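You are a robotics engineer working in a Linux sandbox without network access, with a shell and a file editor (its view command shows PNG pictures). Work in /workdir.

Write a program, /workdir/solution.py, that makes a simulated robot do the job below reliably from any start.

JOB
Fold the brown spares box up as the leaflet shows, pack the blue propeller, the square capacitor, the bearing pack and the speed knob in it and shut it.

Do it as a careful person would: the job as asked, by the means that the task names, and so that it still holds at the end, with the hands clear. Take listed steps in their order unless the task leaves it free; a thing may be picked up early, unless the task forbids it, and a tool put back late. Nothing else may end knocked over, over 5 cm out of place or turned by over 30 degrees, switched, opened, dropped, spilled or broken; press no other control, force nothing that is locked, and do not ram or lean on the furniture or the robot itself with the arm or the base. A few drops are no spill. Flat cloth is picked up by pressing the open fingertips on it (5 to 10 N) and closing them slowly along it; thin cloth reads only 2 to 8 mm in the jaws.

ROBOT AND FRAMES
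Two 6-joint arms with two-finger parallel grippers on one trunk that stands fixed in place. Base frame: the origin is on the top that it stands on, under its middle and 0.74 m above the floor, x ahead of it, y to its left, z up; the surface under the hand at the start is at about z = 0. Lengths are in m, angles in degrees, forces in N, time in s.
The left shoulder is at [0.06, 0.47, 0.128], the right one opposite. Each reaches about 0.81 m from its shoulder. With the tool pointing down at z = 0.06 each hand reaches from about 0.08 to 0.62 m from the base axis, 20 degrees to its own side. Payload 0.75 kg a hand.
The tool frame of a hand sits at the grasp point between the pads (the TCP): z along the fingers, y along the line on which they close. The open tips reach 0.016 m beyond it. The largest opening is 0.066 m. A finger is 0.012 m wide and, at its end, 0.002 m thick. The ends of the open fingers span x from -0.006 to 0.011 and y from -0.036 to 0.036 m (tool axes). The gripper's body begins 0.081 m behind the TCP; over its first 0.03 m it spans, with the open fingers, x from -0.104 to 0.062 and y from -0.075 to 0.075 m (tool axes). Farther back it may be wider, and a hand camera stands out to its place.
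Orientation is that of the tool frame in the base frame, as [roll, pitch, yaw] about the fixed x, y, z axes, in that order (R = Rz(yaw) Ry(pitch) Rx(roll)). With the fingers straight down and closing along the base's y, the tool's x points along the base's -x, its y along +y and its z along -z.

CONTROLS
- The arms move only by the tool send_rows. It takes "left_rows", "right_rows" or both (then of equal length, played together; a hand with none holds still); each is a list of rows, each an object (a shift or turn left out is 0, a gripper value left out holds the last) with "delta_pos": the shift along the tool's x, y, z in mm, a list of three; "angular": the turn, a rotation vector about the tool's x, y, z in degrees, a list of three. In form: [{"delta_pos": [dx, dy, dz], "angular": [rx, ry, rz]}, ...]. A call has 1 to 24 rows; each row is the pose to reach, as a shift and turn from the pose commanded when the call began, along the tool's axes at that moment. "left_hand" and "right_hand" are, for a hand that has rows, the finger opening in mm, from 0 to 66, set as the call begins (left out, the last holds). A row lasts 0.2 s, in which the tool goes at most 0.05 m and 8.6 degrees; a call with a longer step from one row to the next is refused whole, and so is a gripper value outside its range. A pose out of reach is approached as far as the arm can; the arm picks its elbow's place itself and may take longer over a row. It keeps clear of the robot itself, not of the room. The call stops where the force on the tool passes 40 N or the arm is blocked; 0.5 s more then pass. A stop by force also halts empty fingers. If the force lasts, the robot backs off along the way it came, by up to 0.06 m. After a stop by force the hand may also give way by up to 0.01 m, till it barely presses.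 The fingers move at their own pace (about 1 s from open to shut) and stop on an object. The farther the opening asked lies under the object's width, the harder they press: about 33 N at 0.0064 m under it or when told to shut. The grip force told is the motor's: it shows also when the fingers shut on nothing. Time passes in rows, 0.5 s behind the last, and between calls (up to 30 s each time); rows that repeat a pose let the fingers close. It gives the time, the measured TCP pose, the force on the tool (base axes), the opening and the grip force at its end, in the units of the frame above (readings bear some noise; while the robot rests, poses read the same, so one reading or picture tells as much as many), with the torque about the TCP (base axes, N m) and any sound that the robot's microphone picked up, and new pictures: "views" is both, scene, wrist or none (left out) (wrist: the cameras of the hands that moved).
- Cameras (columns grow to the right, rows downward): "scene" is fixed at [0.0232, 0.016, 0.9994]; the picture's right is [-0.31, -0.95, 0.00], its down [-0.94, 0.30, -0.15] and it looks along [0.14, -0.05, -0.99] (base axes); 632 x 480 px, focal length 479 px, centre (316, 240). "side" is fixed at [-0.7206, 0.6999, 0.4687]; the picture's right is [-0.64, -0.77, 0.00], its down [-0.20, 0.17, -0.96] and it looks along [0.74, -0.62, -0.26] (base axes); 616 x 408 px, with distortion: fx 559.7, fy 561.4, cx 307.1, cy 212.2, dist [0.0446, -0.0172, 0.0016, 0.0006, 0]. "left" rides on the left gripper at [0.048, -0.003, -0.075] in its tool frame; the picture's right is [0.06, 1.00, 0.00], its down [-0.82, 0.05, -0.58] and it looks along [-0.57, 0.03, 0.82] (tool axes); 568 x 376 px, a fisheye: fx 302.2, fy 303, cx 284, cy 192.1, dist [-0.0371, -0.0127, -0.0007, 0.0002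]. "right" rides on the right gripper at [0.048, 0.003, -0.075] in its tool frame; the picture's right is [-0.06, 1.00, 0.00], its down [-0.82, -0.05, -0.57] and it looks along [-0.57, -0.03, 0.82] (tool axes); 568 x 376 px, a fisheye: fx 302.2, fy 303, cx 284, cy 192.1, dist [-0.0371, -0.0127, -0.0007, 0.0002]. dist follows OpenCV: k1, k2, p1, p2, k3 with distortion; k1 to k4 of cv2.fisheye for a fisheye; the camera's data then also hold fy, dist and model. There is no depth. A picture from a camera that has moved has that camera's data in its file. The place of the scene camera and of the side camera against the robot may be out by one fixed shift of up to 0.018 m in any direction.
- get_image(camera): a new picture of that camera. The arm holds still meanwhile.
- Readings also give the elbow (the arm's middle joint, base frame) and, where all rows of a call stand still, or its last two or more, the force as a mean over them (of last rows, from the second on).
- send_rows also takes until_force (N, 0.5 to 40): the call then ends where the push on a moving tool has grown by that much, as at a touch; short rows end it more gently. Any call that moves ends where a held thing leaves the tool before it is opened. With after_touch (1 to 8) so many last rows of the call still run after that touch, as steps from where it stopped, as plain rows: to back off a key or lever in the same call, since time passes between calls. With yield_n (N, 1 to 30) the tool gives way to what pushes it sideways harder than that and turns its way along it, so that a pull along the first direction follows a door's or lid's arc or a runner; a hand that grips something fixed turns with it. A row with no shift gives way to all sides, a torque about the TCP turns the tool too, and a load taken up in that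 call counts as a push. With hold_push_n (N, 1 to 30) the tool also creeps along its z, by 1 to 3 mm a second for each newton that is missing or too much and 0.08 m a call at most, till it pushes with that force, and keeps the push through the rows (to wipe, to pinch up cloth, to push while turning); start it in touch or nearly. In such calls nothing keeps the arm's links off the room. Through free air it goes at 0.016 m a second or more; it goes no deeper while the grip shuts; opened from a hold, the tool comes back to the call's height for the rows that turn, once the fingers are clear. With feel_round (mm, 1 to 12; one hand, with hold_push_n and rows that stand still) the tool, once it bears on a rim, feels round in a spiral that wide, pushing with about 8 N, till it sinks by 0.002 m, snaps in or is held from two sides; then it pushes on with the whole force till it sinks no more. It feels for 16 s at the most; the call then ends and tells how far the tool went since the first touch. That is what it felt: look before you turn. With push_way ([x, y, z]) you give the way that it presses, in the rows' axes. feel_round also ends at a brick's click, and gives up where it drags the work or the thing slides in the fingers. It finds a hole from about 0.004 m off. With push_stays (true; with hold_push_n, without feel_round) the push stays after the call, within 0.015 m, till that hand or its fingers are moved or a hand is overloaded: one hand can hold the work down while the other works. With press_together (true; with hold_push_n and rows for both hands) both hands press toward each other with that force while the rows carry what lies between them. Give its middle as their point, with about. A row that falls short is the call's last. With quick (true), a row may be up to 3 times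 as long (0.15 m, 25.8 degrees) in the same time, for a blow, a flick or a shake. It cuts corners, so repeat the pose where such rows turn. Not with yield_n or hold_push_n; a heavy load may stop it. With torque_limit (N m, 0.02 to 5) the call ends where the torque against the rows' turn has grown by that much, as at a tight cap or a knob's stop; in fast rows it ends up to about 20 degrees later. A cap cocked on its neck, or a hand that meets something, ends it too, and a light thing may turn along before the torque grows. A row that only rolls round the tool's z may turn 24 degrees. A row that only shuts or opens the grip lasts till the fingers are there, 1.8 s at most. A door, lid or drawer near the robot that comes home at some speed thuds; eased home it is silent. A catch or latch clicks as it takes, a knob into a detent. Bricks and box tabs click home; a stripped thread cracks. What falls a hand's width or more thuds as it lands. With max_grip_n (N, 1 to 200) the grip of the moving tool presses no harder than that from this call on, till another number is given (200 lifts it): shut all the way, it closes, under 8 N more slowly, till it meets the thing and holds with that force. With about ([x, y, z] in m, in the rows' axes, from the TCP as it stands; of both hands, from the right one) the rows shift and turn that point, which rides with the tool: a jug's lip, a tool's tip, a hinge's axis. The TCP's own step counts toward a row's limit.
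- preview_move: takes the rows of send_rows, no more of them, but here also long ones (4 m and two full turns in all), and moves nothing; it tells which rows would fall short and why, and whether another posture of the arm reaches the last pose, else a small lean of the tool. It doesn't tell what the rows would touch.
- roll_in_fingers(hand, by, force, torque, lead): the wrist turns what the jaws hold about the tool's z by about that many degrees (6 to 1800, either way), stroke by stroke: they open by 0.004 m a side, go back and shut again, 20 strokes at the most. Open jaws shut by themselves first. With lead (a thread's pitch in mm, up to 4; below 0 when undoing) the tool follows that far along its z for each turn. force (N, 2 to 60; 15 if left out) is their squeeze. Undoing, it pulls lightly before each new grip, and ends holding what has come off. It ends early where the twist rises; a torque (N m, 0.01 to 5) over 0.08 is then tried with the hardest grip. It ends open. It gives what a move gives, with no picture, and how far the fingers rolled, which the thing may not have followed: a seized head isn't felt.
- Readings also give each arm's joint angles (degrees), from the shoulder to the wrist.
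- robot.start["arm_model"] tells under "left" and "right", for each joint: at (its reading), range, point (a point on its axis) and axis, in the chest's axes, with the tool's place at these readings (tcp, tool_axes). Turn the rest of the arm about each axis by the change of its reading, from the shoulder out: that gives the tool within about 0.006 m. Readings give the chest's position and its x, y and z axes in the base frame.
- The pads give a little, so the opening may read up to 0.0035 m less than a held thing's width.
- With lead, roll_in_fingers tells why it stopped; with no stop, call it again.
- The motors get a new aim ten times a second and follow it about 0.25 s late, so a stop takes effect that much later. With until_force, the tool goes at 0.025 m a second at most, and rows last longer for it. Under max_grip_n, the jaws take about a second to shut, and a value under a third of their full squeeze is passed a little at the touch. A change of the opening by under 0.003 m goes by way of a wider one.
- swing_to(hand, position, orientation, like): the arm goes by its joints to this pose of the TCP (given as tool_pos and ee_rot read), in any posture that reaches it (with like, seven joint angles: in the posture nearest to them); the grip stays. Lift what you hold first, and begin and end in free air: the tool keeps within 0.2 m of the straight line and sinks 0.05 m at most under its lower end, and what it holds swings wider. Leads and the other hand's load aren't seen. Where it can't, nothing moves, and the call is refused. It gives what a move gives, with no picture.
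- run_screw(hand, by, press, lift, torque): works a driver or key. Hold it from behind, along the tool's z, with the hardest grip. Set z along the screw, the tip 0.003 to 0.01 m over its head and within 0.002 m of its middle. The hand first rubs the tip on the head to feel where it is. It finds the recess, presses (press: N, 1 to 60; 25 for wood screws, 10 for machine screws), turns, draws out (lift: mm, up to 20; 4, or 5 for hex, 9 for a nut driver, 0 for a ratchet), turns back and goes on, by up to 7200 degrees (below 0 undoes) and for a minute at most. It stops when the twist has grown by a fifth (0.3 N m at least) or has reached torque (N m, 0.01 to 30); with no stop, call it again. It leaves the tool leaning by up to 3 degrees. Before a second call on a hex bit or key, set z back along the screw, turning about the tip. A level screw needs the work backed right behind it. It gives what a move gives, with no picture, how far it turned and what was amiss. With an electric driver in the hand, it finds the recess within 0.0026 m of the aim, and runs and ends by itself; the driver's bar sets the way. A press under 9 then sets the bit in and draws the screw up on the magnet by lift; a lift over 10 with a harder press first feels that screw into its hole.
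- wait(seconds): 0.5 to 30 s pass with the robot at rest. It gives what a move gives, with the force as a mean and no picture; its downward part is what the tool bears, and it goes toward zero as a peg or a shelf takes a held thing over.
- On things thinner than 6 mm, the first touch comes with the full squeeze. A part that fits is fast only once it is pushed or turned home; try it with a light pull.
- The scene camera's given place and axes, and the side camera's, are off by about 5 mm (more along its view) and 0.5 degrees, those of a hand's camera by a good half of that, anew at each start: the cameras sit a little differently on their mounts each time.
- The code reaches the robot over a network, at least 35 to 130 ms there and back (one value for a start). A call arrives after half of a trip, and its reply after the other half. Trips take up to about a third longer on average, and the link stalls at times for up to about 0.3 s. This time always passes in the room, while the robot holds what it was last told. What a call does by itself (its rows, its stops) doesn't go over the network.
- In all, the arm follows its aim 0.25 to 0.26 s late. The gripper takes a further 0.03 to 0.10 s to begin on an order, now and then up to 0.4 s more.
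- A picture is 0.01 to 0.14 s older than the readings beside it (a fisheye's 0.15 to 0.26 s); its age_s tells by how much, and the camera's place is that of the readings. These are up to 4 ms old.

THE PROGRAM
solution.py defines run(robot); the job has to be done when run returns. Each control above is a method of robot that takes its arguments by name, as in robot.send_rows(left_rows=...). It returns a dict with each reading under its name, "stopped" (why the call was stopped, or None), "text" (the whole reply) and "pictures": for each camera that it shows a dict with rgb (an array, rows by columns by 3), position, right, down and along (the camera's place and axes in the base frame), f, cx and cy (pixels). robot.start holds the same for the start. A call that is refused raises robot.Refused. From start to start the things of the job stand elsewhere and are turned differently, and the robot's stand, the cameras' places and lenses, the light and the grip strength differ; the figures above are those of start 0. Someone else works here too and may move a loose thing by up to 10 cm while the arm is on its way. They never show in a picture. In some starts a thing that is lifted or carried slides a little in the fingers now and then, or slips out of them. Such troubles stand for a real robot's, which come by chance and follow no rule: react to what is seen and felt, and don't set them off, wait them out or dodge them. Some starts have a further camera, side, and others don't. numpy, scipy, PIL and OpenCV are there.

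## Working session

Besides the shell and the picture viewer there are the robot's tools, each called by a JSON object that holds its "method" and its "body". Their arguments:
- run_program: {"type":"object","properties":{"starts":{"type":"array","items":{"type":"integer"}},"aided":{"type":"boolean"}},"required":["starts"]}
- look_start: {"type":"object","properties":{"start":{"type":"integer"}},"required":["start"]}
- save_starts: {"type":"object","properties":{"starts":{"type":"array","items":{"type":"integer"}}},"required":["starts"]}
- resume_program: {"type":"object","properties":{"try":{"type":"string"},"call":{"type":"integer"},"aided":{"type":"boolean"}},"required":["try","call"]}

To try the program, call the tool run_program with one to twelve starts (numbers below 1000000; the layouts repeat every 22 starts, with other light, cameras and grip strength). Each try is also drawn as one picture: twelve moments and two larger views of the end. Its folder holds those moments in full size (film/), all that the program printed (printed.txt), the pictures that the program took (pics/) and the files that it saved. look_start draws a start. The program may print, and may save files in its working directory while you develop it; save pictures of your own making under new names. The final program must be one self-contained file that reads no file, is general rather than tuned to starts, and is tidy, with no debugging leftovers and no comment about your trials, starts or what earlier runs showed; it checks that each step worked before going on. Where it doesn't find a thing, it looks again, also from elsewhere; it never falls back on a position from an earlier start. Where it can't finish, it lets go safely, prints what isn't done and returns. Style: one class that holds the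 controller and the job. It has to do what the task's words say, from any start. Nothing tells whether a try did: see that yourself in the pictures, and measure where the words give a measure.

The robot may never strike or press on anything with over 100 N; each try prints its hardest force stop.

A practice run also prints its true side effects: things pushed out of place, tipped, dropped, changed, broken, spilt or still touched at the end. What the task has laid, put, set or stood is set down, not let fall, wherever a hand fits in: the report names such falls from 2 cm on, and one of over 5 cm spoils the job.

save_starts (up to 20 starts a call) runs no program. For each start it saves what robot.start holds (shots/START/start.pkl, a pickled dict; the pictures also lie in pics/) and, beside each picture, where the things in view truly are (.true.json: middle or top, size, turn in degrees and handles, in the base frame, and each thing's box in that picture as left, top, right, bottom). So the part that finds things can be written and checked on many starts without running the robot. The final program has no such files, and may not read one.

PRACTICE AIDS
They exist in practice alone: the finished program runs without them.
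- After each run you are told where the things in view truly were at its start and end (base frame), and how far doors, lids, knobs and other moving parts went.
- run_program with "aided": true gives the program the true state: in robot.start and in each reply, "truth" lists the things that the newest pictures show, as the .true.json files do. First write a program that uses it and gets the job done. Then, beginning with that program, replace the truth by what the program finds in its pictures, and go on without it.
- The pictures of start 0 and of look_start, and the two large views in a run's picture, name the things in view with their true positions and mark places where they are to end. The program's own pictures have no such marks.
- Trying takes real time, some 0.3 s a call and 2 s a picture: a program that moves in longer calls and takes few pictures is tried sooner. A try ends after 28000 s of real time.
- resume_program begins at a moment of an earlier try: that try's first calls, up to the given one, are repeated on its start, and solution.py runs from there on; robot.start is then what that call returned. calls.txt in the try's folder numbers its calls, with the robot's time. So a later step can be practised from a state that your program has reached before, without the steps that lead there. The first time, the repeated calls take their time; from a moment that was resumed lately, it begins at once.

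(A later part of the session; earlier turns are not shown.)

```bash
cd /workdir && sed -n 420,860p dev/main.py
```

```text
    def stand_by(self, h):
        end = FRONT if h == self.front else BACK
        self.rise(h, 150)
        self.travel(h, hand([265, 420 * end, 190], 0), speed=200)

    # ------------------------------------------------------------------ seeing

    @staticmethod
    def grey_of(rgb):
        """The tint in which a camera shows grey things."""
        pixels = cv2.blur(np.float32(rgb), (5, 5)).reshape(-1, 3)
        light = pixels.mean(1)
        grey = (light > 25) & (np.ptp(pixels, axis=1) < 0.34 * light)
        return np.median(pixels[grey] / light[grey, None], 0)

    def picture(self, name):
        view = dict(self.robot.get_image(camera=name)["pictures"][name], name=name, place=self.place)
        seat = self.mirror @ pose(1000 * np.array(view["position"]), squared([view[k] for k in ("right", "down", "along")]))
        if name in HANDS:
            view.update(joints=self.read_joints(name), opening=self.opening(name))
            seat = inv(self.read_pose(name)) @ seat
        return self.develop(dict(view, seat=seat))

    def develop(self, view):
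        """Adds colour channels to a view; "card" is 1 on card, -1 off it and 0 where a gripper may hide it."""
        red, green, blue = cv2.split(cv2.GaussianBlur(np.float32(view["rgb"] / self.grey[view["name"]]), (0, 0), 0.8))
        light = red + green + blue
        warm = (red - blue) / (light + 10)
        dark = light < 0.5 * np.percentile(light, 75)
        card = np.clip((warm - 0.075) / 0.035, -1, 1)
        card[(card < 0) & (dark | (warm < -0.08))] = 0
        return dict(view, light=light, warm=warm, green=(green - red) / (light + 10), dark=dark, card=card)

    def camera(self, view):
        name = view["name"]
        m = view["seat"] @ twist(self.mount[name])
        return self.chain(name, view["joints"] + self.offset[name])[0] @ m if name in HANDS else m

    def pixels(self, view, points):
        """Where bench-frame points show in a picture."""
        x, y, z = np.moveaxis(at(inv(self.camera(view)), points), -1, 0)
        k = view.get("dist", np.zeros(5))
        if view.get("model") == "fisheye":
            r = np.hypot(x, y) + 1e-9
            t = np.minimum(np.arctan2(r, z), 1.45)
            s = t * np.polyval([*k[3::-1], 1], t * t) / r
            a, b = x * s, y * s
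        else:
            a, b = x / z, y / z
            r2 = a * a + b * b
            s = np.polyval([k[4], k[1], k[0], 1], r2)
            a, b = (a * s + 2 * k[2] * a * b + k[3] * (r2 + 2 * a * a), b * s + 2 * k[3] * a * b + k[2] * (r2 + 2 * b * b))
        return np.stack([view["f"] * a + view["cx"], view.get("fy", view["f"]) * b + view["cy"]], -1)

    def from_above(self, view, image, grid):
        """An image of a view resampled on a grid of points; NaN outside the picture and behind the fingers."""
        top = cv2.remap(np.float32(image), np.float32(self.pixels(view, grid)), None, cv2.INTER_LINEAR, borderValue=np.nan)
        if view["name"] in HANDS:
            x, y, z = np.moveaxis(at(inv(self.camera(view)), grid) @ view["seat"][:3, :3].T, -1, 0)
            top[((x < -0.38 * z) & (45 * abs(y) > (8 - view["opening"] / 2) * x)) | (np.hypot(x, y) > 1.2 * z)] = np.nan
        return top

    @staticmethod
    def match(evidence, grid, outlines, yaws, margin):
        """The score (2 at best) and the x, y and yaw at which a shape has most evidence inside and least around it."""
        evidence = cv2.GaussianBlur(np.nan_to_num(evidence), (0, 0), 1.0)
        reach = int((max(np.linalg.norm(o, axis=1).max() for o in outlines) + margin) / CELL) + 2
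        best = (-np.inf, None)
        for yaw in yaws:
            inside = np.zeros((2 * reach + 1,) * 2, np.uint8)
            for outline in outlines:
                fill(inside, outline @ rot(Z, yaw)[:2, :2].T / CELL + reach)
            around = (cv2.distanceTransform(1 - inside, cv2.DIST_L2, 5) < margin / CELL) & (inside == 0)
            scores = cv2.filter2D(evidence, -1, inside / inside.sum() - around / around.sum(), borderType=cv2.BORDER_CONSTANT)
            if scores.max() > best[0]:
                best = (scores.max(), np.array([*grid.reshape(-1, 3)[scores.argmax(), :2], yaw]))
        return best

    def panel(self, name, **angles):
        """Takes points of the flat blank to where they are in the box frame, at the known or the given angles."""
        parent, point, axis, _ = PANELS[name]
        if parent is None:
            return np.eye(4)
        return self.panel(parent, **angles) @ hinge([*point, 1.5], axis, angles.get(name, self.angle(name)))

    def angle(self, name):
        return self.fold[name][0]

    def card_edges(self, place):
        """Points along every panel's edge, on its outer and on its inner face, and the edge's direction."""
        frames = [lying(*place) @ self.panel(name) for name in EDGES]
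        faces = [np.vstack([at(m, p + z * Z) for m, (p, _) in zip(frames, EDGES.values())]) for z in (0, 3)]
        return np.array(faces), np.vstack([way @ m[:3, :3].T for m, (_, way) in zip(frames, EDGES.values())])

    def silhouette(self, view):
        mask = np.zeros(view["card"].shape, np.uint8)
        for face in self.pixels(view, self.card_edges(view["place"])[0]):
            for outline in np.split(face, np.cumsum([len(p) for p, _ in EDGES.values()])[:-1]):
                fill(mask, outline)
        return mask

    def find_edges(self, view, reach):
        """Pairs points on the model's silhouette with card edges within reach pixels of them."""
        faces, ways = self.card_edges(view["place"])
        uv, mask = self.pixels(view, faces), self.silhouette(view)
        across = unit(self.pixels(view, faces[0] + ways) - uv[0])[:, ::-1] * [1, -1]
        index, normal = np.tile(np.arange(len(ways)), 2), np.vstack([across, -across])
        face = (uv[:, index] * normal).sum(-1).argmax(0)
        start = uv[face, index]

        def probe(image, steps, order):
            spots = start[:, None] + np.array(steps)[:, None] * normal[:, None]
            return map_coordinates(np.float32(image), [spots[..., 1], spots[..., 0]], order=order, cval=np.nan)

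        keep = (probe(mask, [-4, -2, 2, 4, 7], 0) == [1, 1, 0, 0, 0]).all(1)
        index, normal, face, start = index[keep], normal[keep], face[keep], start[keep]
        steps = np.arange(-reach - 4, reach + 5)
        warm, card = probe(np.clip(view["warm"], -0.02, 0.17), steps, 1), probe(view["card"], steps, 1)
        drop = np.nan_to_num(warm[:, 3:-5] - warm[:, 5:-3])
        good = (card[:, :-8] > 0.3) & (card[:, 8:] < -0.5) & (drop > 0.015)
        k = (drop * good * (1 - 0.5 * (steps[4:-4] / reach) ** 2))[:, 1:-1].argmax(1) + 1
        before, peak, after = (drop[np.arange(len(k)), k + j] for j in (-1, 0, 1))
        shift = k - reach + np.clip(0.5 * (after - before) / np.maximum(2 * peak - before - after, 1e-6), -1, 1)
        keep = good[np.arange(len(k)), k]
        return face[keep], index[keep], (start + shift[:, None] * normal)[keep], normal[keep]

    def fit(self, views, unknowns, reaches):
        """Adjusts arrays in place, each given with its spread, until the model's edges lie on the pictures'.

        Returns the share of the edges that then fit, for each view.
        """
        slots = [(array, i) for array, _ in unknowns for i in range(len(array))]
        spread = np.concatenate([np.broadcast_to(s, len(array)) for array, s in unknowns])
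        moved = np.zeros(len(slots))

        def misses():
            faces = {key: self.card_edges(place)[0] for key, place in {id(v["place"]): v["place"] for v in views}.items()}
            return [((found - self.pixels(v, faces[id(v["place"])][face, index])) * normal).sum(1)
                    for v, (face, index, found, normal) in zip(views, pairs)]

        for reach in reaches:
            pairs = [self.find_edges(v, reach if v["name"] in HANDS else max(3, reach // 2)) for v in views]
            miss, slopes = np.concatenate(misses()), []
            for array, i in slots:
                array[i] += 0.01
                slopes.append((miss - np.concatenate(misses())) / 0.01)
                array[i] -= 0.01
            jac, step = np.array(slopes).T, np.zeros(len(slots))
            for scale in (reach, reach / 2, reach / 4, reach / 6):
                weight = 0.1 / (1 + ((miss - jac @ step) / max(scale, 1)) ** 2)
                step = np.linalg.solve(jac.T @ (jac * weight[:, None]) + np.diag(spread ** -2.),
                                       jac.T @ (weight * miss) - moved / spread ** 2)
            for (array, i), change in zip(slots, step):
                array[i] += change
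            moved += step
        return np.array([(abs(m) < 2.5).sum() / (len(m) + 5) for m in misses()])

    def survey(self, h, *creases):
        """Measures where the box is, and the angles of creases, each given as (panel, expected, least, most)."""
        self.go(h, hold=2)
        views = [self.picture(h), self.picture("scene")]
        for name, expected, _, _ in creases:
            self.fold[name][0] = expected
        for reaches in ((16, 10, 6), (70, 50, 30, 16, 10)):
            self.fit(views, [(self.place, [20, 20, 8])], reaches)
            for name, expected, least, most in creases:
                def cover(angle):
                    self.fold[name][0] = angle
                    return sum((v["card"] * self.silhouette(v)).sum() for v in views) - 4 * abs(angle - expected)

                self.fold[name][0] = max([expected, *range(least, most + 1, 4)], key=cover)
            unknowns = [(self.place, [20, 20, 8]), *((self.fold[crease[0]], 6) for crease in creases)]
            if self.fit(views, unknowns, (16, 10, 6, 4)).min() > 0.6:
                return
        raise Trouble("the box does not look as it should")

    def look_from(self, h, point, distance, attitudes):
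        """Aims a hand's camera at a point in the first handy attitude (yaw, lean, tilt); None if there is none."""
        for yaw, lean, tilt in attitudes:
            m = hand(point, yaw, lean, 0, tilt) @ pose(TIP - [48, 0, -75] - distance * unit([-0.4, 0, 1]))
            if self.is_handy(h, m) and self.sprawl(m) < 150:
                self.travel(h, m, grip={h: 66}, hold=3)
                return self.picture(h)
        return None

    @staticmethod
    def sprawl(m):
        """How far the gripper sticks out toward the things that stand along the long sides of the bench."""
        body = at(m, np.vstack([HULL, TIP]))
        return (abs(body[:, 0] - 150) - 0.7 * body[:, 2]).max()

    # ------------------------------------------------------------------ getting ready

    def find_blank(self):
        """Finds the flat blank in the scene picture, with the arms out of the way."""
        for h in HANDS:
            self.stand_by(h)
        for _ in range(3):
            view = self.picture("scene")
            score, place = self.match(self.from_above(view, view["card"], BENCH), BENCH,
                                      [np.array(p[3]) for p in PANELS.values()], range(-180, 180, 4), 25)
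            if score > 0.9:
                self.place = view["place"] = place
                self.fit([view], [(place, 20)], (20, 12, 6))
                return view
        raise Trouble("the flat box is not in sight")

    def calibrate(self, attitudes):
        """Finds the blank, and from pictures of it the errors of the joint readings and of the cameras' mounts."""
        for _ in range(3):
            views = [self.find_blank()]
            for h, end in ((self.front, FRONT), (self.back, BACK)):
                for yaw, lean, tilt, out, distance in attitudes:
                    point = np.clip(at(self.box, [0, 40 + end * out, 0]), [130, -200, 0], [220, 30 + 100 * (end + 1), 0])
                    views.append(self.look_from(h, point, distance, [(-end * yaw, -end * (lean + more), tilt * share)
                                                                     for more, share in ((0, 1), (12, 0.5), (25, 0))]))
                self.stand_by(h)
            views = [v for v in views if v]
            places = {id(v["place"]): v["place"] for v in self.album + views}
            unknowns = [*((place, 30) for place in places.values()), (self.mount["scene"], [15] * 3 + [0.6] * 3)]
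            for h in HANDS:
                unknowns += [(self.offset[h], 2), (self.mount[h], [2] * 3 + [0.3] * 3)]
            before = [array.copy() for array, _ in unknowns]
            shares = self.fit(self.album + views, unknowns, (60, 45, 30, 20, 12, 8, 5, 4))
            if np.percentile(shares[-len(views):], 20) > 0.6:
                self.album += views
                self.place = self.place.copy()
                return
            for (array, _), old in zip(unknowns, before):
                array[:] = old
        raise Trouble("the pictures of the flat box do not agree")

    def get_bearings(self):
        for h in HANDS:
            self.anchor(h)
        self.find_blank()
        if abs(self.place[2]) > 90:
            self.build_arms(-1)
        self.calibrate([(0, 0, 20, 130, 300), (45, 25, -15, 90, 290), (90, -10, 0, 150, 280), (140, 25, 10, 90, 290),
                        (75, 15, 25, 110, 320)])

    # ------------------------------------------------------------------ the spares

    def spot(self, view, names, around, reach):
        """The best match for each named spare within reach of a point; also notes where the bench is bare."""
        low = np.maximum(0, (around[:2] - reach - BENCH[0, 0, :2]) / CELL).astype(int)
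        window = np.s_[low[1]:low[1] + int(2 * reach / CELL), low[0]:low[0] + int(2 * reach / CELL)]
        grid = BENCH[window] + 11 * Z
        light, warm, green = (self.from_above(view, view[k], grid) for k in ("light", "warm", "green"))
        grey = (abs(warm) < 0.06) & (abs(green) < 0.04)
        light = light / np.median(np.append(light[grey & (self.from_above(view, view["dark"], grid) < 0.5)], 400))
        signs = {"blue propeller": (-warm - 0.12) / 0.05,
                 "bearing pack": np.minimum(green - 0.06, green + warm - 0.01) / 0.03,
                 "square capacitor": np.minimum((0.55 - light) / 0.1, (0.08 - np.maximum(abs(warm), abs(green))) / 0.02),
                 "speed knob": np.minimum((light - 1.15) / 0.08, (0.08 - np.maximum(abs(warm), abs(green))) / 0.02)}
        self.bare[window] |= grey & (light > 0.65) & (light < 1.25)
        found = {}
        for name in names:
            sign = np.nan_to_num(np.clip(signs[name], -1, 1))
            sign = cv2.morphologyEx(np.float32(sign), cv2.MORPH_CLOSE, np.ones((5, 5), np.uint8))
            found[name] = self.match(sign, grid, [SPARES[name]["outline"]], range(0, SPARES[name]["period"], 5), 8)
        return found

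    def look_down(self, point, distance):
        attitudes = [(yaw, lean, tilt) for lean in (-10, 5, 20, -30) for tilt in (0, -15, 15, -28, 28) for yaw in (90, 45, 135)]
        return self.look_from(self.front, np.array([*point[:2], 0]), distance, attitudes)

    def search(self, names):
        """Looks over the bench in front of the box, and farther afield while a spare is still missing."""
        near = [(260, -420), (300, -220), (180, -130), (70, -220), (180, -320)]
        wide = [(-20, -250), (120, -20), (300, -20), (420, -200), (420, -400), (280, -560)]
        best = dict.fromkeys(names, (0, None))
        self.bare[:] = False
        self.rise(self.front, 150)
        for point in np.array(near + wide, float):
            if tuple(point) in wide and min(score for score, _ in best.values()) > 1.4:
                break
            view = self.look_down(point, 330)
            for name, found in self.spot(view, names, point, 220).items() if view else ():
                best[name] = max(best[name], found, key=lambda f: f[0])
        for name, (score, place) in best.items():
            if score < 1.1:
                raise Trouble(f"the {name} is not in sight")
            self.spares[name] = place

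    def locate(self, name):
        """Looks closely at a spare, following it if it is not where it was last seen."""
        for _ in range(4):
            last = self.spares[name]
            view = self.look_down(last, 220)
            score, place = self.spot(view, [name], last, 170)[name] if view else (0, None)
            if score < 1.2:
                self.search([name])
                continue
            self.spares[name] = place
            if np.linalg.norm(place[:2] - last[:2]) < 20:
                return
        raise Trouble(f"the {name} cannot be seen well enough")

    def best_grasp(self, name, upright):
        """The roomiest handy grasp as (pose, width), or None; an upright one suits the spare's place in the box."""
        x, y, yaw = self.spares[name]
        others = [at(lying(*place), along_outline(SPARES[other]["outline"])[0])[:, :2]
                  for other, place in self.spares.items() if other != name]
        others = np.vstack([*others, spun([(42, 0)], 36), self.arm[self.front]["point"][0][:2] + spun([(100, 0)], 90)])
        across = [(way, width) for way, width in SPARES[name]["across"] if not upright or width == SPARES[name]["across"][0][1]]
        grasps = []
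        for (way, width), flip, lean in itertools.product(across, (-90, 90), (0,) if upright else (0, 20, -20, 35, -35)):
            m = hand([x, y, GRASP_HEIGHT], yaw + way + flip)
            m = hinge([x, y, GRASP_HEIGHT], m[:3, 1], lean) @ m
            tips = at(m, TIP + np.outer([-1, 1], Y) * (width / 2 + 12))[:, None, :2]
            room = np.linalg.norm(others - tips, axis=2).min()
            turn = np.linalg.norm(turn_of(inv(self.goal(self.front)) @ m))
            grasps.append((abs(lean) + width + turn / 10 + 6 * max(0, 15 - room) + max(0, self.sprawl(m) - 170), m, width))
        return next(((m, width) for _, m, width in sorted(grasps, key=lambda g: g[0]) if self.is_handy(self.front, m)), None)

    def pick(self, name, grasp):
        """Grips a spare and returns the tool's pose relative to it."""
        h, (m, width) = self.front, grasp
        self.travel(h, pose(55 * Z) @ m, grip={h: 66}, hold=3)
        score, place = self.spot(self.picture(h), [name], self.spares[name], 90)[name]
        if score < 0.8 or np.linalg.norm((place - self.spares[name])[:2]) > 8:
            raise Trouble(f"the {name} has moved")
        self.move({h: pose(25 * Z) @ m}, grip={h: width + 15}, speed=60)
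        self.move({h: m}, speed=40, hold=1)
        self.move({}, grip={h: 0}, hold=4)
        if self.opening(h) < 12:
            raise Trouble(f"the {name} is not between the fingers")
        return inv(lying(*self.spares[name])) @ m

    def carry(self, name, path, speed=110):
        """Takes the held spare along a path of tool poses, keeping track of where it is if it slips out."""
        try:
            for m in path:
                self.travel(self.front, m, speed=speed, carrying=True)
                if self.opening(self.front) < 12:
                    raise Trouble(f"the {name} has slipped out")
        finally:
            self.spares[name][:2] = at(self.tool(self.front), TIP)[:2]

    def set_down(self, name, m):
        h = self.front
        self.carry(name, [pose(10 * Z) @ m], 60)
        self.move({h: m}, speed=25, hold=2, carrying=True)
        self.move({}, grip={h: self.opening(h) + 8}, hold=3)
        self.move({h: pose(60 * Z) @ m}, speed=80)

    @staticmethod
    def cross_out(cells, place, outline):
        fill(cells, (at(lying(*place), np.insert(outline, 2, 0, 1)) - BENCH[0, 0]) / CELL, 0)

    def work_room(self, places):
        """For each point of the bench, the distance to the room that the blank needs at these places."""
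        free = np.ones(BENCH.shape[:2], np.uint8)
        for place, outline in itertools.product(places, [p[3] for p in PANELS.values()] + [FINGER_ROOM]):
            self.cross_out(free, place, outline)
        return cv2.distanceTransform(free, cv2.DIST_L2, 5) * CELL

    def park(self, name, room):
        """Moves a spare to a bare spot that is easy to reach and out of the box's way."""
        h, radius = self.front, SPARES[name]["radius"]
        self.locate(name)
        grasp = self.best_grasp(name, upright=False)
        if grasp is None:
            raise Trouble(f"the {name} is out of reach")
        x, y = BENCH[..., 0], BENCH[..., 1]
        bare = cv2.morphologyEx(np.uint8(self.bare), cv2.MORPH_CLOSE, np.ones((5, 5), np.uint8))
        for other in self.spares.keys() - {name}:
            self.cross_out(bare, self.spares[other], SPARES[other]["outline"])
        gap = np.minimum(cv2.distanceTransform(bare, cv2.DIST_L2, 5) * CELL, room) - radius
        out = np.linalg.norm(BENCH[..., :2] - self.arm[h]["point"][0][:2], axis=2)
        way = np.linalg.norm(BENCH[..., :2] - self.spares[name][:2], axis=2)
        table_end = max(self.card_edges(place)[0][..., 0].max() for place in (self.place, WORK_PLACE))
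        allowed = (out > 197) & (x > 60) & (x < table_end - 35) & (y > -515)
        merit = np.where(allowed, np.minimum(gap, 18) - way / 50, -np.inf)
        spot = BENCH.reshape(-1, 3)[merit.argmax()]
        held = inv(lying(*self.spares[name])) @ grasp[0]
        places = [np.array([*spot[:2], self.spares[name][2] + turn]) for turn in (0, -30, 30, -60, 60, -90, 90, -135, 135)]
        place = next((p for p in places if self.is_handy(h, lying(*p) @ held)), None)
        if merit.max() < -2 or place is None:
            raise Trouble(f"there is no room to put the {name} aside")
        self.pick(name, grasp)
        self.carry(name, [pose(27 * Z) @ grasp[0], pose(27 * Z) @ lying(*place) @ held])
        self.set_down(name, lying(*place) @ held)
        self.spares[name] = place
        return True

    def clear_bench(self):
        """Puts aside the spares that lie where the blank will be slid and folded."""
        for _ in range(4):
            self.search(list(SPARES))
            room = self.work_room(np.linspace(self.place, WORK_PLACE, 12))
            cells = {name: np.int32((p[:2] - BENCH[0, 0, :2]) / CELL) for name, p in self.spares.items()}
            in_the_way = [name for name, (i, j) in cells.items() if room[j, i] < SPARES[name]["radius"] + 8]
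            if not in_the_way:
                return
            for name in reversed(in_the_way):
                self.persist(lambda _: self.park(name, room), f"the {name} could not be put aside", 6)
        raise Trouble("the spares stay in the way")

    def slide_blank(self, number):
        """Slides the blank, under two fingertips, to where both hands reach all of it."""
        self.rise(self.front, 110)
        self.travel(self.front, hand(at(self.box, [0, -140, 0]) * [0.5, 1, 0] + [95, 0, 130], 90, 20), grip={self.front: 66})
        self.survey(self.front)
        if (abs(self.place - WORK_PLACE) < np.multiply([4, 6, 1.5], 1 + number / 4)).all():
            return True
        paths = {}
        for h, y, leans in ((self.front, -140, (20, 35)), (self.back, 110, (-20, 0, 12, 24))):
            spot = [np.clip(170 - at(self.box, [0, y, 0])[0], -60, 60), y, 3]
            points = [at(lying(*place), spot) for place in np.linspace(self.place, WORK_PLACE, 5)]
            lean = next((a for a in leans if self.is_handy(h, hand(points[0], 0, a))), leans[-1])
            paths[h] = [hand(p, 0, lean) for p in points]
            self.travel(h, pose(100 * Z) @ paths[h][0], grip={h: 0})
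        self.move({h: pose(15 * Z) @ path[0] for h, path in paths.items()}, speed=100)
        self.move({h: path[0] for h, path in paths.items()}, speed=40)
        force = 9 + 2 * number
        self.move({}, push=dict.fromkeys(HANDS, -force * Z))
        self.move(paths, speed=30, hold=1,
                  push={h: force * (0.5 * unit(path[-1][:3, 3] - path[0][:3, 3]) - Z) for h, path in paths.items()})
        self.move({}, push=dict.fromkeys(HANDS, NO_FORCE))
        self.move({h: pose(60 * Z) @ path[-1] for h, path in paths.items()}, speed=80)
        self.find_blank()
        return False

    def position_blank(self):
        self.persist(self.slide_blank, "the flat box does not slide to the middle", 7)
        self.calibrate([(0, 0, 25, 130, 260), (0, 35, -25, 130, 240), (50, -15, -20, 150, 230), (100, 0, 0, 170, 200),
                        (150, 20, 10, 110, 260), (90, 45, 0, 60, 230), (60, 15, 30, 60, 300), (-45, 10, 0, 130, 240)])

    # ------------------------------------------------------------------ holding the box

    def hover(self, h, m, grip):
        """Goes over the walls to a box-frame pose."""
        self.rise(h, np.clip(at(m, TIP)[2], 70, 150))
        self.travel(h, self.box @ m, grip={h: grip})

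    def inspect(self, h, *creases):
        """Surveys the box from above the end of it that is nearest to the hand."""
        y = self.card_edges((0, 0, 0))[0][..., 1]
```

```bash
cd /workdir && sed -n 860,1302p dev/main.py
```

```text
        y = self.card_edges((0, 0, 0))[0][..., 1]
        self.hover(h, hand([0, y.min() + 10, 150], 90) if h == self.front else hand([0, y.max() - 30, 295], -90), 66)
        self.survey(h, *creases)

    def press(self, h, x, y, force):
        """Holds the box down with shut fingertips on its floor."""
        lean = 40 if h == self.front else -32
        self.hover(h, hand([x, y, 70], 0, lean), 0)
        self.go(h, hand([x, y, 5], 0, lean), speed=60)
        self.go(h, push=-force * Z)

    def feel_bench(self, h, m):
        """The height that is read with the fingertips on the bench at m."""
        self.go(h, pose(8 * Z) @ m, speed=60)
        self.go(h, pose(-3 * Z) @ m, speed=20, hold=2)
        return self.tip(h)[2]

    def expect_card(self, h, what, layers=1):
        if not -2.3 < self.opening(h) - 3 * layers < 3:
            raise Trouble(f"{what} is not between the fingers")

    def release(self, h, opening=30, distance=45):
        if self.push[h].any():
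            self.go(h, push=NO_FORCE)
        self.go(h, grip=opening, hold=2)
        self.go(h, drawn_back(self.here(h), distance), speed=100)

    def clasp(self, x):
        """Holds the box by its finished front wall."""
        h, m = self.front, hand([x, -75.8, 34], 0, tilt=x / 4)
        self.hover(h, pose(40 * Z) @ m, 36)
        self.go(h, m, speed=60)
        self.go(h, grip=0, hold=3)
        self.expect_card(h, "the front wall", 3)
        self.go(h, push=-10 * Z)

    # ------------------------------------------------------------------ the walls

    def pinch_side(self, d, number):
        """Gets a flat side off the bench by its front ear, pinched from edge to edge with one tip in the slit."""
        h = self.front

        def ear(x, y, z):
            return hand([d * x, y, z], 90 + 5 * d)

        self.hover(h, ear(114, -144, 70), 44)
        self.go(h, ear(114, -144, 30))
        self.survey(h)
        y, z = -133 + (0, -1.5, 1.5)[number % 3], self.feel_bench(h, ear(114, -144, 0))
        self.go(h, [ear(114, -144, z + 1.8), ear(109, -142, z + 1.8), ear(109, -137, z + 1.5), ear(109.5, y, z + 1)],
                speed=15, push=-d * X)
        self.go(h, ear(109.5, y, z), push=-2 * Z)
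        self.go(h, grip=0, hold=4)
        if self.opening(h) < 25:
            raise Trouble("the ear is not between the fingers")
        crease, m = ([d * 86.5, 0, 1.5], -d * Y), ear(109.5, y, z + 0.3)
        self.go(h, arc(*crease, 0, 55, m) + arc(*crease, 55, 28, m), push=NO_FORCE, carrying=True)
        self.release(h, 42, 40)

    def fold_side(self, d, number):
        h, side = self.front, ("side", d)

        def behind(angle, radius=38):
            return hand(at(hinge([d * 86.5, 0, 1.5], -d * Y, angle), [d * (86.5 + radius), -45, 0]), 90, 25, -24 * d)

        self.inspect(h, (side, self.angle(side), 0, 96))
        self.press(self.back, 15 * d, 55, 20)
        if self.angle(side) < 14:
            self.pinch_side(d, number)
        self.hover(h, pose([0, -40, 55]) @ behind(8, 52), 52)
        self.go(h, [pose(55 * Z) @ behind(8, 52), behind(8, 52)], speed=70)
        self.go(h, [behind(10, 44), behind(30, 40), behind(50), behind(70)], speed=50, push=rot(-d * Y, 70) @ Z * 2)
        self.go(h, [behind(a) for a in (90, 110, 125, 135, 146)], speed=50, push=rot(-d * Y, 135) @ Z * 4, hold=2)
        self.pause(SETTING_TIME)
        self.go(h, [behind(120), behind(100), behind(80, 40), behind(60, 46)], speed=50, push=NO_FORCE)
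        self.inspect(h, (side, 83, 0, 96))
        return self.angle(side) > 72

    def fold_ear(self, h, d, e):
        def ear(angle, radius=43):
            return hinge([d * 87.5, e * 75.7, 0], d * e * Z, angle) @ hand([d * 87, e * (75.7 + radius), 33], -90 * d * e)

        self.hover(h, pose(40 * Z) @ ear(28, 30), 66)
        self.go(h, ear(28, 30), speed=60)
        self.go(h, ear(28), speed=20, grip=0, hold=4)
        self.expect_card(h, "the ear")
        self.go(h, [ear(a) for a in np.linspace(28, 159, 22)])
        self.pause(SETTING_TIME)
        self.go(h, [ear(a) for a in np.linspace(159, 96, 11)])
        self.expect_card(h, "the ear")
        self.release(h, 20)
        self.inspect(h, (("ear", d, e), 92, 0, 40))
        return self.angle(("ear", d, e)) > 60

    def fold_sides(self):
        for d in (FAR, NEAR):
            self.persist(lambda number: self.fold_side(d, number), "a side does not stand up", 8)

    def fold_front_ears(self):
        def fold(_):
            self.inspect(self.front)
            self.press(self.back, 0, 68, 20)
            return self.fold_ear(self.front, d, FRONT)

        for d in (FAR, NEAR):
            self.persist(fold, "a front ear does not stay in")

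    def under_front(self, angle, x=40):
        return hand(at(self.panel("front", front=angle), [x, -168, 0]), 0, 40)

    def scoop_front(self, number):
        """The back hand tips the box up by a side, so that the front hand gets under the flat front wall."""
        wall = hand([88, 0, 34], -90, -25)
        lift = arc([-88, 0, 0], -Y, 0, 13 + number, wall)
        self.hover(self.front, hand([68, -215, 70], 0, 45), 0)
        self.hover(self.back, pose(40 * Z) @ wall, 40)
        self.go(self.back, wall, speed=60)
        self.go(self.back, grip=0, hold=4)
        self.expect_card(self.back, "the side")
        self.go(self.back, lift, speed=40)
        self.go(self.front, [hand([68, -215, 7], 0, 45), hand([68, -166, 7], 0, 45)], speed=60)
        self.go(self.back, [*lift[::-1], wall], speed=40)
        self.go(self.back, push=-16 * Z)
        self.go(self.front, [self.under_front(a, 68) for a in (15, 30, 45, 60)], speed=50)
        self.pause(5)
        self.go(self.front, [self.under_front(30, 68), hand([68, -205, 40], 0, 40)], speed=80)
        self.release(self.back)
        self.inspect(self.front, ("front", 25, 0, 60))

    def raise_front(self, number):
        h = self.front
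        self.inspect(h, ("front", self.angle("front"), 0, 80))
        if self.angle("front") < 14:
            self.scoop_front(number)
        self.press(self.back, 0, 40, 20)
        self.hover(h, hand([40, -200, 100], 0, 40), 0)
        self.go(h, [hand([40, -195, 8], 0, 40), *map(self.under_front, (6, 20, 40, 60, 75, 90))], speed=70)
        self.pause(6)
        self.go(h, [self.under_front(70), self.under_front(40), hand([40, -190, 50], 0, 40)], speed=80)
        self.inspect(h, ("front", 45, 0, 80))
        return self.angle("front") > 37

    def roll_inner_wall(self):
        """Rolls the inner wall over the ears with one finger and draws it against the front wall."""
        h = self.front

        def inner(front, roll):
            rim = min(95, max(roll / 2, 0.9 * roll - 12))
            return self.panel("inner", front=front, rim=rim, inner=roll - rim)

        def spot(front, roll):
            return at(inner(front, roll), [0, -172, 0])

        if self.angle("rim") < 20:
            self.hover(h, hand([0, -200, 100], 0, 30, 28), 56)
            self.go(h, [hand([0, -200, 53], 0, 30, 28), hand(spot(34, 0), 0, 30, 28)], speed=80)
            self.go(h, [hand(spot(a, 0), 0, 30, 28) for a in (45, 65, 90)], speed=60)
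            for roll, lean in ((30, 20), (60, 10), (90, 0), (120, -4)):
                self.go(h, [hand(spot(90, b), 0, lean, 28) for b in (roll - 15, roll)], speed=40,
                        push=6 * inner(90, roll)[:3, 2])
        else:
            self.hover(h, hand([0, -135, 80], 0, 50, -22), 44)
            self.go(h, [hand([0, y, z], 0, lean, -22) for y, z, lean in
                        ((-135, 30, 50), (-105, 32, 50), (-83, 37, 50), (-83, 37, 25), (-83, 37, -4))], speed=50)
        for roll in (130, 142, 154):
            width = spot(90, roll)[1] + 81
            self.go(h, hand(spot(90, roll), 0, -4, width / 2), speed=40, grip=width, push=[0, 2, 7 * inner(90, roll)[2, 2]])
        self.fold["rim"][0], self.fold["inner"][0] = 52, 60
        self.go(h, hand([0, -68, 10], 0, -4), speed=30, push=-5 * Z)
        self.go(h, hand([0, -75, 9], 0, -2), speed=30, grip=0, hold=4, push=NO_FORCE)
        self.pause(4)
        self.expect_card(h, "the rolled front wall", 3)

    def lock_front_wall(self, number):
        """Strokes the rolled wall downward until its tabs click, then presses them home."""
        h = self.front
        if number:
            self.inspect(h, ("front", 50, 40, 90))
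            self.press(self.back, 0, 40, 20)
        self.clicked = False
        self.roll_inner_wall()
        for width in (7.5, 6.5, 5.5):
            if not self.clicked:
                self.go(h, grip=12, hold=3)
                self.go(h, hand([0, -75.8, 30], 0), speed=30)
                self.go(h, grip=width, hold=3)
                self.go(h, hand([0, -75.8, 22], 0), speed=10, push=-16 * Z)
                self.go(h, hand([0, -75.8, 28], 0), push=NO_FORCE)
        self.go(h, grip=30, hold=3)
        self.hover(h, hand([0, -74, 70], 90), 20)
        self.go(h, hand([0, -74, 53], 90), speed=40)
        self.go(h, push=-25 * Z)
        seated = 48 < self.tip(h)[2] < 53
        for name in ("rim", "inner", ("side", FAR), ("side", NEAR)):
            self.fold[name][0] = 89.5
        self.inspect(h, ("front", 90, 40, 90))
        return seated and self.angle("front") > 80

    def fold_back_ears(self):
        def fold(_):
            self.inspect(self.front)
            self.clasp(-55 * d)
            folded = self.fold_ear(self.back, d, BACK)
            self.release(self.front)
            return folded

        self.hover(self.back, hand([0, 200, 100], 0), 66)
        for d in (FAR, NEAR):
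            self.persist(fold, "a back ear does not stay in")

    # ------------------------------------------------------------------ the lid

    def inspect_lid(self, *creases):
        self.inspect(self.back, ("back", self.angle("back"), 0, 70), ("lid", self.angle("lid"), 0, 70), *creases)
        return self.angle("back"), self.angle("lid")

    def shift_box(self, place):
        """Takes hold of the front wall and slides the box to a place."""
        self.inspect(self.front)
        self.clasp(0)
        self.go(self.front, push=NO_FORCE)
        m, self.place = self.here(self.front), place.copy()
        self.go(self.front, m, speed=40, spin=10)
        self.go(self.front, push=-10 * Z)
        self.survey(self.front)

    def raise_back(self, number):
        """The front hand tips the box forward; the back hand takes the flap and pulls the back wall up, taut."""
        def tipped(angle):
            return hinge([0, -80.7, 0], X, angle)

        def flap(tip, back, lag=0):
            return tipped(tip) @ self.panel("lid", back=back, lid=0) @ hand([0, 296, 1.5], 0, -90 - lag)

        def floor(tip, z):
            return tipped(tip) @ hand([0, 25, z], 0, 25 - 0.6 * tip)

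        f, h = self.front, self.back
        slope = np.clip(np.dot(self.inspect_lid(), [1, 0.8]), 0, 34)
        tip = 34 - slope
        self.shift_box(LID_PLACES[NEAR])
        self.travel(h, self.box @ hand([0, 300, 200], 0, -10))
        self.go(h, drawn_back(flap(tip, slope - 2), 45))
        self.go(f, [tipped(a) @ self.here(f) for a in np.linspace(0, tip, 7)], spin=20)
        self.go(h, flap(tip, slope - 2), speed=60)
        self.go(h, grip=0, hold=5)
        self.expect_card(h, "the flap")
        self.release(f)
        self.go(f, floor(tip, 60), grip=0)
        self.go(f, floor(tip, 5), speed=60)
        stages = np.linspace([tip, slope], [0, 44], 7)
        self.move({f: [self.box @ floor(t, 3) for t, _ in stages], h: [self.box @ flap(*stage) for stage in stages]},
                  speed=25, push={f: -8 * Z, h: self.box[:3, :3] @ [0, 3, 3]})
        self.go(f, push=-25 * Z)
        for back in (62, 81, 100):
            self.go(h, [flap(0, back - 9, 8), flap(0, back, 10)], push=rot(X, back + 15) @ Y * 6)
        self.pause(SETTING_TIME)
        self.go(h, [flap(0, back) for back in (90, 80, 70, 60, 53)], push=NO_FORCE)
        self.release(h, 50, 50)
        self.rise(f)
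        self.fold["back"][0], self.fold["lid"][0] = 44, 8
        return self.inspect_lid()[0] > 30

    def steady(self, place):
        """Has the front hand hold the box down at a place where the back hand has room for its work."""
        if not self.push[self.front].any():
            self.inspect(self.front)
        if (abs(self.place - place) > [8, 12, 2.5]).any():
            self.shift_box(place)
            self.release(self.front)
        if not self.push[self.front].any():
            self.press(self.front, 0, 25, 25)

    @staticmethod
    def at_wing(d, x, y, z):
        """The pose, on the flat blank, of jaws that come over a wing's corner and close across the lid's plane."""
        p = np.array([d * x, y, z])
        return hinge(p, Z, -22 * d) @ hand(p, 90 - 90 * d, -90)

    def turn_wing(self, d):
        h, lid, m, crease = self.back, self.panel("lid"), self.at_wing(d, 106, 242, 1.5), ([d * 81.7, 0, 1.5], -d * Y)
        self.go(h, [ABOVE_LID, lid @ pose(70 * Z) @ drawn_back(m, 60), lid @ drawn_back(m, 50)], grip=50)
        self.go(h, lid @ m, speed=70)
        self.go(h, grip=0, hold=5)
        self.expect_card(h, "the wing")
        self.go(h, lid @ arc(*crease, 0, 138, m))
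        self.pause(SETTING_TIME)
        self.go(h, lid @ arc(*crease, 138, 82, m))
        self.release(h, 30, 70)
        self.go(h, ABOVE_LID)

    def crimp_wing(self, d, end):
        """Squeezes a standing wing down toward the lid, with one finger under the lid."""
        h, lid = self.back, self.panel("lid")

        def jaws(angle, opening):
            out, _, up = rot(-Y, angle) @ [29, 0, -1.5]
            return lid @ self.at_wing(d, 81.7 + out, 240, 1.5 + up - opening / 2)

        above = pose(50 * lid[:3, 2]) @ drawn_back(jaws(72, 58), 75)
        self.go(h, [ABOVE_LID, above, drawn_back(jaws(72, 58), 65)], grip=58)
        self.go(h, [jaws(72, 58), jaws(100, 58), jaws(122, 58)], speed=40)
        for angle in (122, 135, (135 + end) / 2, end):
            opening = 29 * np.sin(np.radians(angle)) + 2.5
            self.go(h, jaws(angle, opening), grip=opening, speed=30, push=-4 * d * X)
        self.pause(SETTING_TIME)
        self.go(h, jaws(100, 50), grip=50, push=NO_FORCE, speed=40)
        self.go(h, [drawn_back(jaws(72, 50), 65), above, ABOVE_LID])

    def fold_wings(self):
        def fold(number):
            self.steady(LID_PLACES[d])
            self.inspect_lid((wing, self.angle(wing), 0, 100))
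            if self.angle(wing) > 87:
                return True
            if self.angle(wing) < 66:
                self.turn_wing(d)
            else:
                self.crimp_wing(d, min(155 + 3 * number, 168))
            return False

        for d in (FAR, NEAR):
            wing = "wing", d
            self.persist(fold, "a wing does not stay in", 8)

    def fold_flap(self, number):
        """Turns the flap in.  It is left short of square, so that it will spring against the front wall."""
        self.steady(LID_PLACES[NEAR])
        h, back, m = self.back, self.inspect_lid(("flap", self.angle("flap"), 0, 90))[0], hand([0, 299, 1.5], 0, -90)

        def behind(back, flap, lean, opening):
            return hand(at(self.panel("flap", back=back, flap=flap), [0, 302, 0]), 0, lean, opening / 2)

        self.go(h, [ABOVE_LID, self.panel("flap") @ drawn_back(m, 60)], grip=60)
        self.go(h, self.panel("flap") @ m, speed=70)
        self.go(h, grip=0, hold=5)
        self.expect_card(h, "the flap")
        self.go(h, [self.panel("flap", back=b, flap=f) @ m for b, f in np.linspace([back, self.angle("flap")], [22, 88], 12)])
        self.go(h, behind(24, 100, 10, 14), grip=14)
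        self.go(h, behind(28, 110, -5, 50), grip=50, hold=2)
        self.go(h, [behind(30, f, -5, 50) for f in (120, 130, 138 + 4 * number)], speed=40)
        self.pause(SETTING_TIME)
        self.go(h, [behind(32, f, -5, 50) for f in (110, 80, 60)], speed=40)
        self.release(h, 50, 50)
        self.inspect_lid(("flap", 76, 0, 100))
        return self.angle("flap") > 62

    def pack(self, name):
        h, spare = self.front, SPARES[name]
        self.inspect(h)
        self.locate(name)
        grasp = self.best_grasp(name, upright=True)
        if grasp is None:
            self.park(name, self.work_room([self.place]))
            return False
        held, (x, y, yaw) = self.pick(name, grasp), spare["goal"]
        m = min((pose(3 * Z) @ lying(x, y, yaw + turn) @ held for turn in range(0, 360, spare["period"])),
                key=lambda m: abs(turn_of(inv(m) @ hand(Z, spare["hand"]))[2]))
        way = [pose([0.6 * x, y, z], m[:3, :3]) for y, z in ((-100 - spare["radius"], 35), (-95 - spare["radius"], 70),
                                                             (0.4 * y, 70), (0.4 * y, 38))]
        self.carry(name, [pose(27 * Z) @ grasp[0], *self.box @ way, self.box @ pose(25 * Z) @ m])
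        self.set_down(name, self.box @ m)
        self.rise(h, 110)
        self.locate(name)
        outline = at(inv(self.box) @ lying(*self.spares[name]), np.insert(spare["outline"], 2, 0, 1))
        return (abs(outline) < [82, 70, 1]).all()

    def pack_spares(self):
        self.stand_by(self.back)
        for name in SPARES:
            self.persist(lambda _: self.pack(name), f"the {name} is not in the box", 8)

    def astride(self, lid, gap=3):
        """Open jaws with one fingertip behind the upright back wall and the other on the lid."""
        frame, p = self.panel("lid", back=90, lid=lid), np.array([0, 80.6 + gap, 35])
        crease, along = at(frame, [0, 127.1, 0]) - p, frame[:3, 1]
        span = crease + along * (np.sqrt((crease @ along) ** 2 - crease @ crease + 66 ** 2) - crease @ along)
        return hand(p, 0, np.degrees(np.arctan(span[2] / span[1])), 33)

    def shut_lid(self, number):
        """The back hand swings the lid over while the front hand first holds the box and then tucks the flap in."""
        def behind(back, lid, radius, lean, opening=0):
            return hand(at(self.panel("lid", back=back, lid=lid), [0, 127.1 + radius, 0]), 0, lean, -opening / 2)

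        def before(y, z, lean=55):
            return hand([0, y, z], 90, lean)

        f, h = self.front, self.back
        back, lid = self.inspect_lid()
        self.inspect(f)
        self.hover(f, before(-75, 80, 50), 30)
        self.go(f, before(-73, 55, 50), speed=40)
        self.go(f, push=-12 * Z)
        self.go(h, [ABOVE_LID, behind(back, lid - 8, 180, -30), behind(back, lid - 8, 135, -40)], grip=0)
        self.go(h, [behind(60, 10, 125, -40), behind(88, 15, 125, -33), behind(90, 35, 100, -36)], speed=100)
        self.go(h, behind(90, 40, 45, -38, 66), speed=50, grip=66)
        self.go(h, [self.astride(44, 10), self.astride(55), self.astride(60)], speed=35)
        self.go(f, push=NO_FORCE)
        self.go(f, [before(-85, 60), before(-95, 85)])
        self.go(h, self.astride(69), speed=20)
        self.go(f, before(-63, 80), speed=30)
        self.move({f: self.box @ before(-65, 58), h: self.box @ self.astride(82, 1)}, speed=20)
        self.go(h, self.astride(88, 1), speed=20)
        self.go(f, [before(-75, 60), before(-100, 80)])
        self.go(h, self.astride(90, 1), speed=20, push=-4 * Z)
        self.go(f, [before(-55, 75, 30), before(-55, 50, 30)], speed=30)
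        self.pause(12)
        self.hover(h, ABOVE_LID, 66)
        self.rise(f, 100)
        self.pause(5)
        self.fold["flap"][0] = 86
        self.inspect(f, ("back", 89, 40, 90), ("lid", 91, 30, 90))
        return self.angle("back") > 80 and self.angle("back") + self.angle("lid") > 175

    # ------------------------------------------------------------------ the job

    def steps(self):
        return [("find the flat box", self.get_bearings),
                ("make room for it", self.clear_bench),
                ("slide it between the arms", self.position_blank),
                ("fold the sides up", self.fold_sides),
                ("fold the front ears in", self.fold_front_ears),
                ("fold the front wall up", lambda: self.persist(self.raise_front, "the front wall does not come up")),
                ("roll the inner wall in", lambda: self.persist(self.lock_front_wall, "the inner wall does not lock")),
                ("fold the back ears in", self.fold_back_ears),
                ("fold the back wall up", lambda: self.persist(self.raise_back, "the back wall does not come up")),
                ("fold the wings in", self.fold_wings),
                ("fold the flap in", lambda: self.persist(self.fold_flap, "the flap does not stay in")),
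                ("pack the spares", self.pack_spares),
                ("shut the lid", lambda: self.persist(self.shut_lid, "the lid does not stay shut"))]

    def run(self):
        steps = self.steps()
        for i, (_, step) in enumerate(steps):
            try:
                step()
            except (Trouble, self.robot.Refused) as trouble:
                print(f"Stopped, because {trouble}. Not done: {'; '.join(what for what, _ in steps[i:])}.")
                return


def run(robot):
    BoxPacker(robot).run()
```

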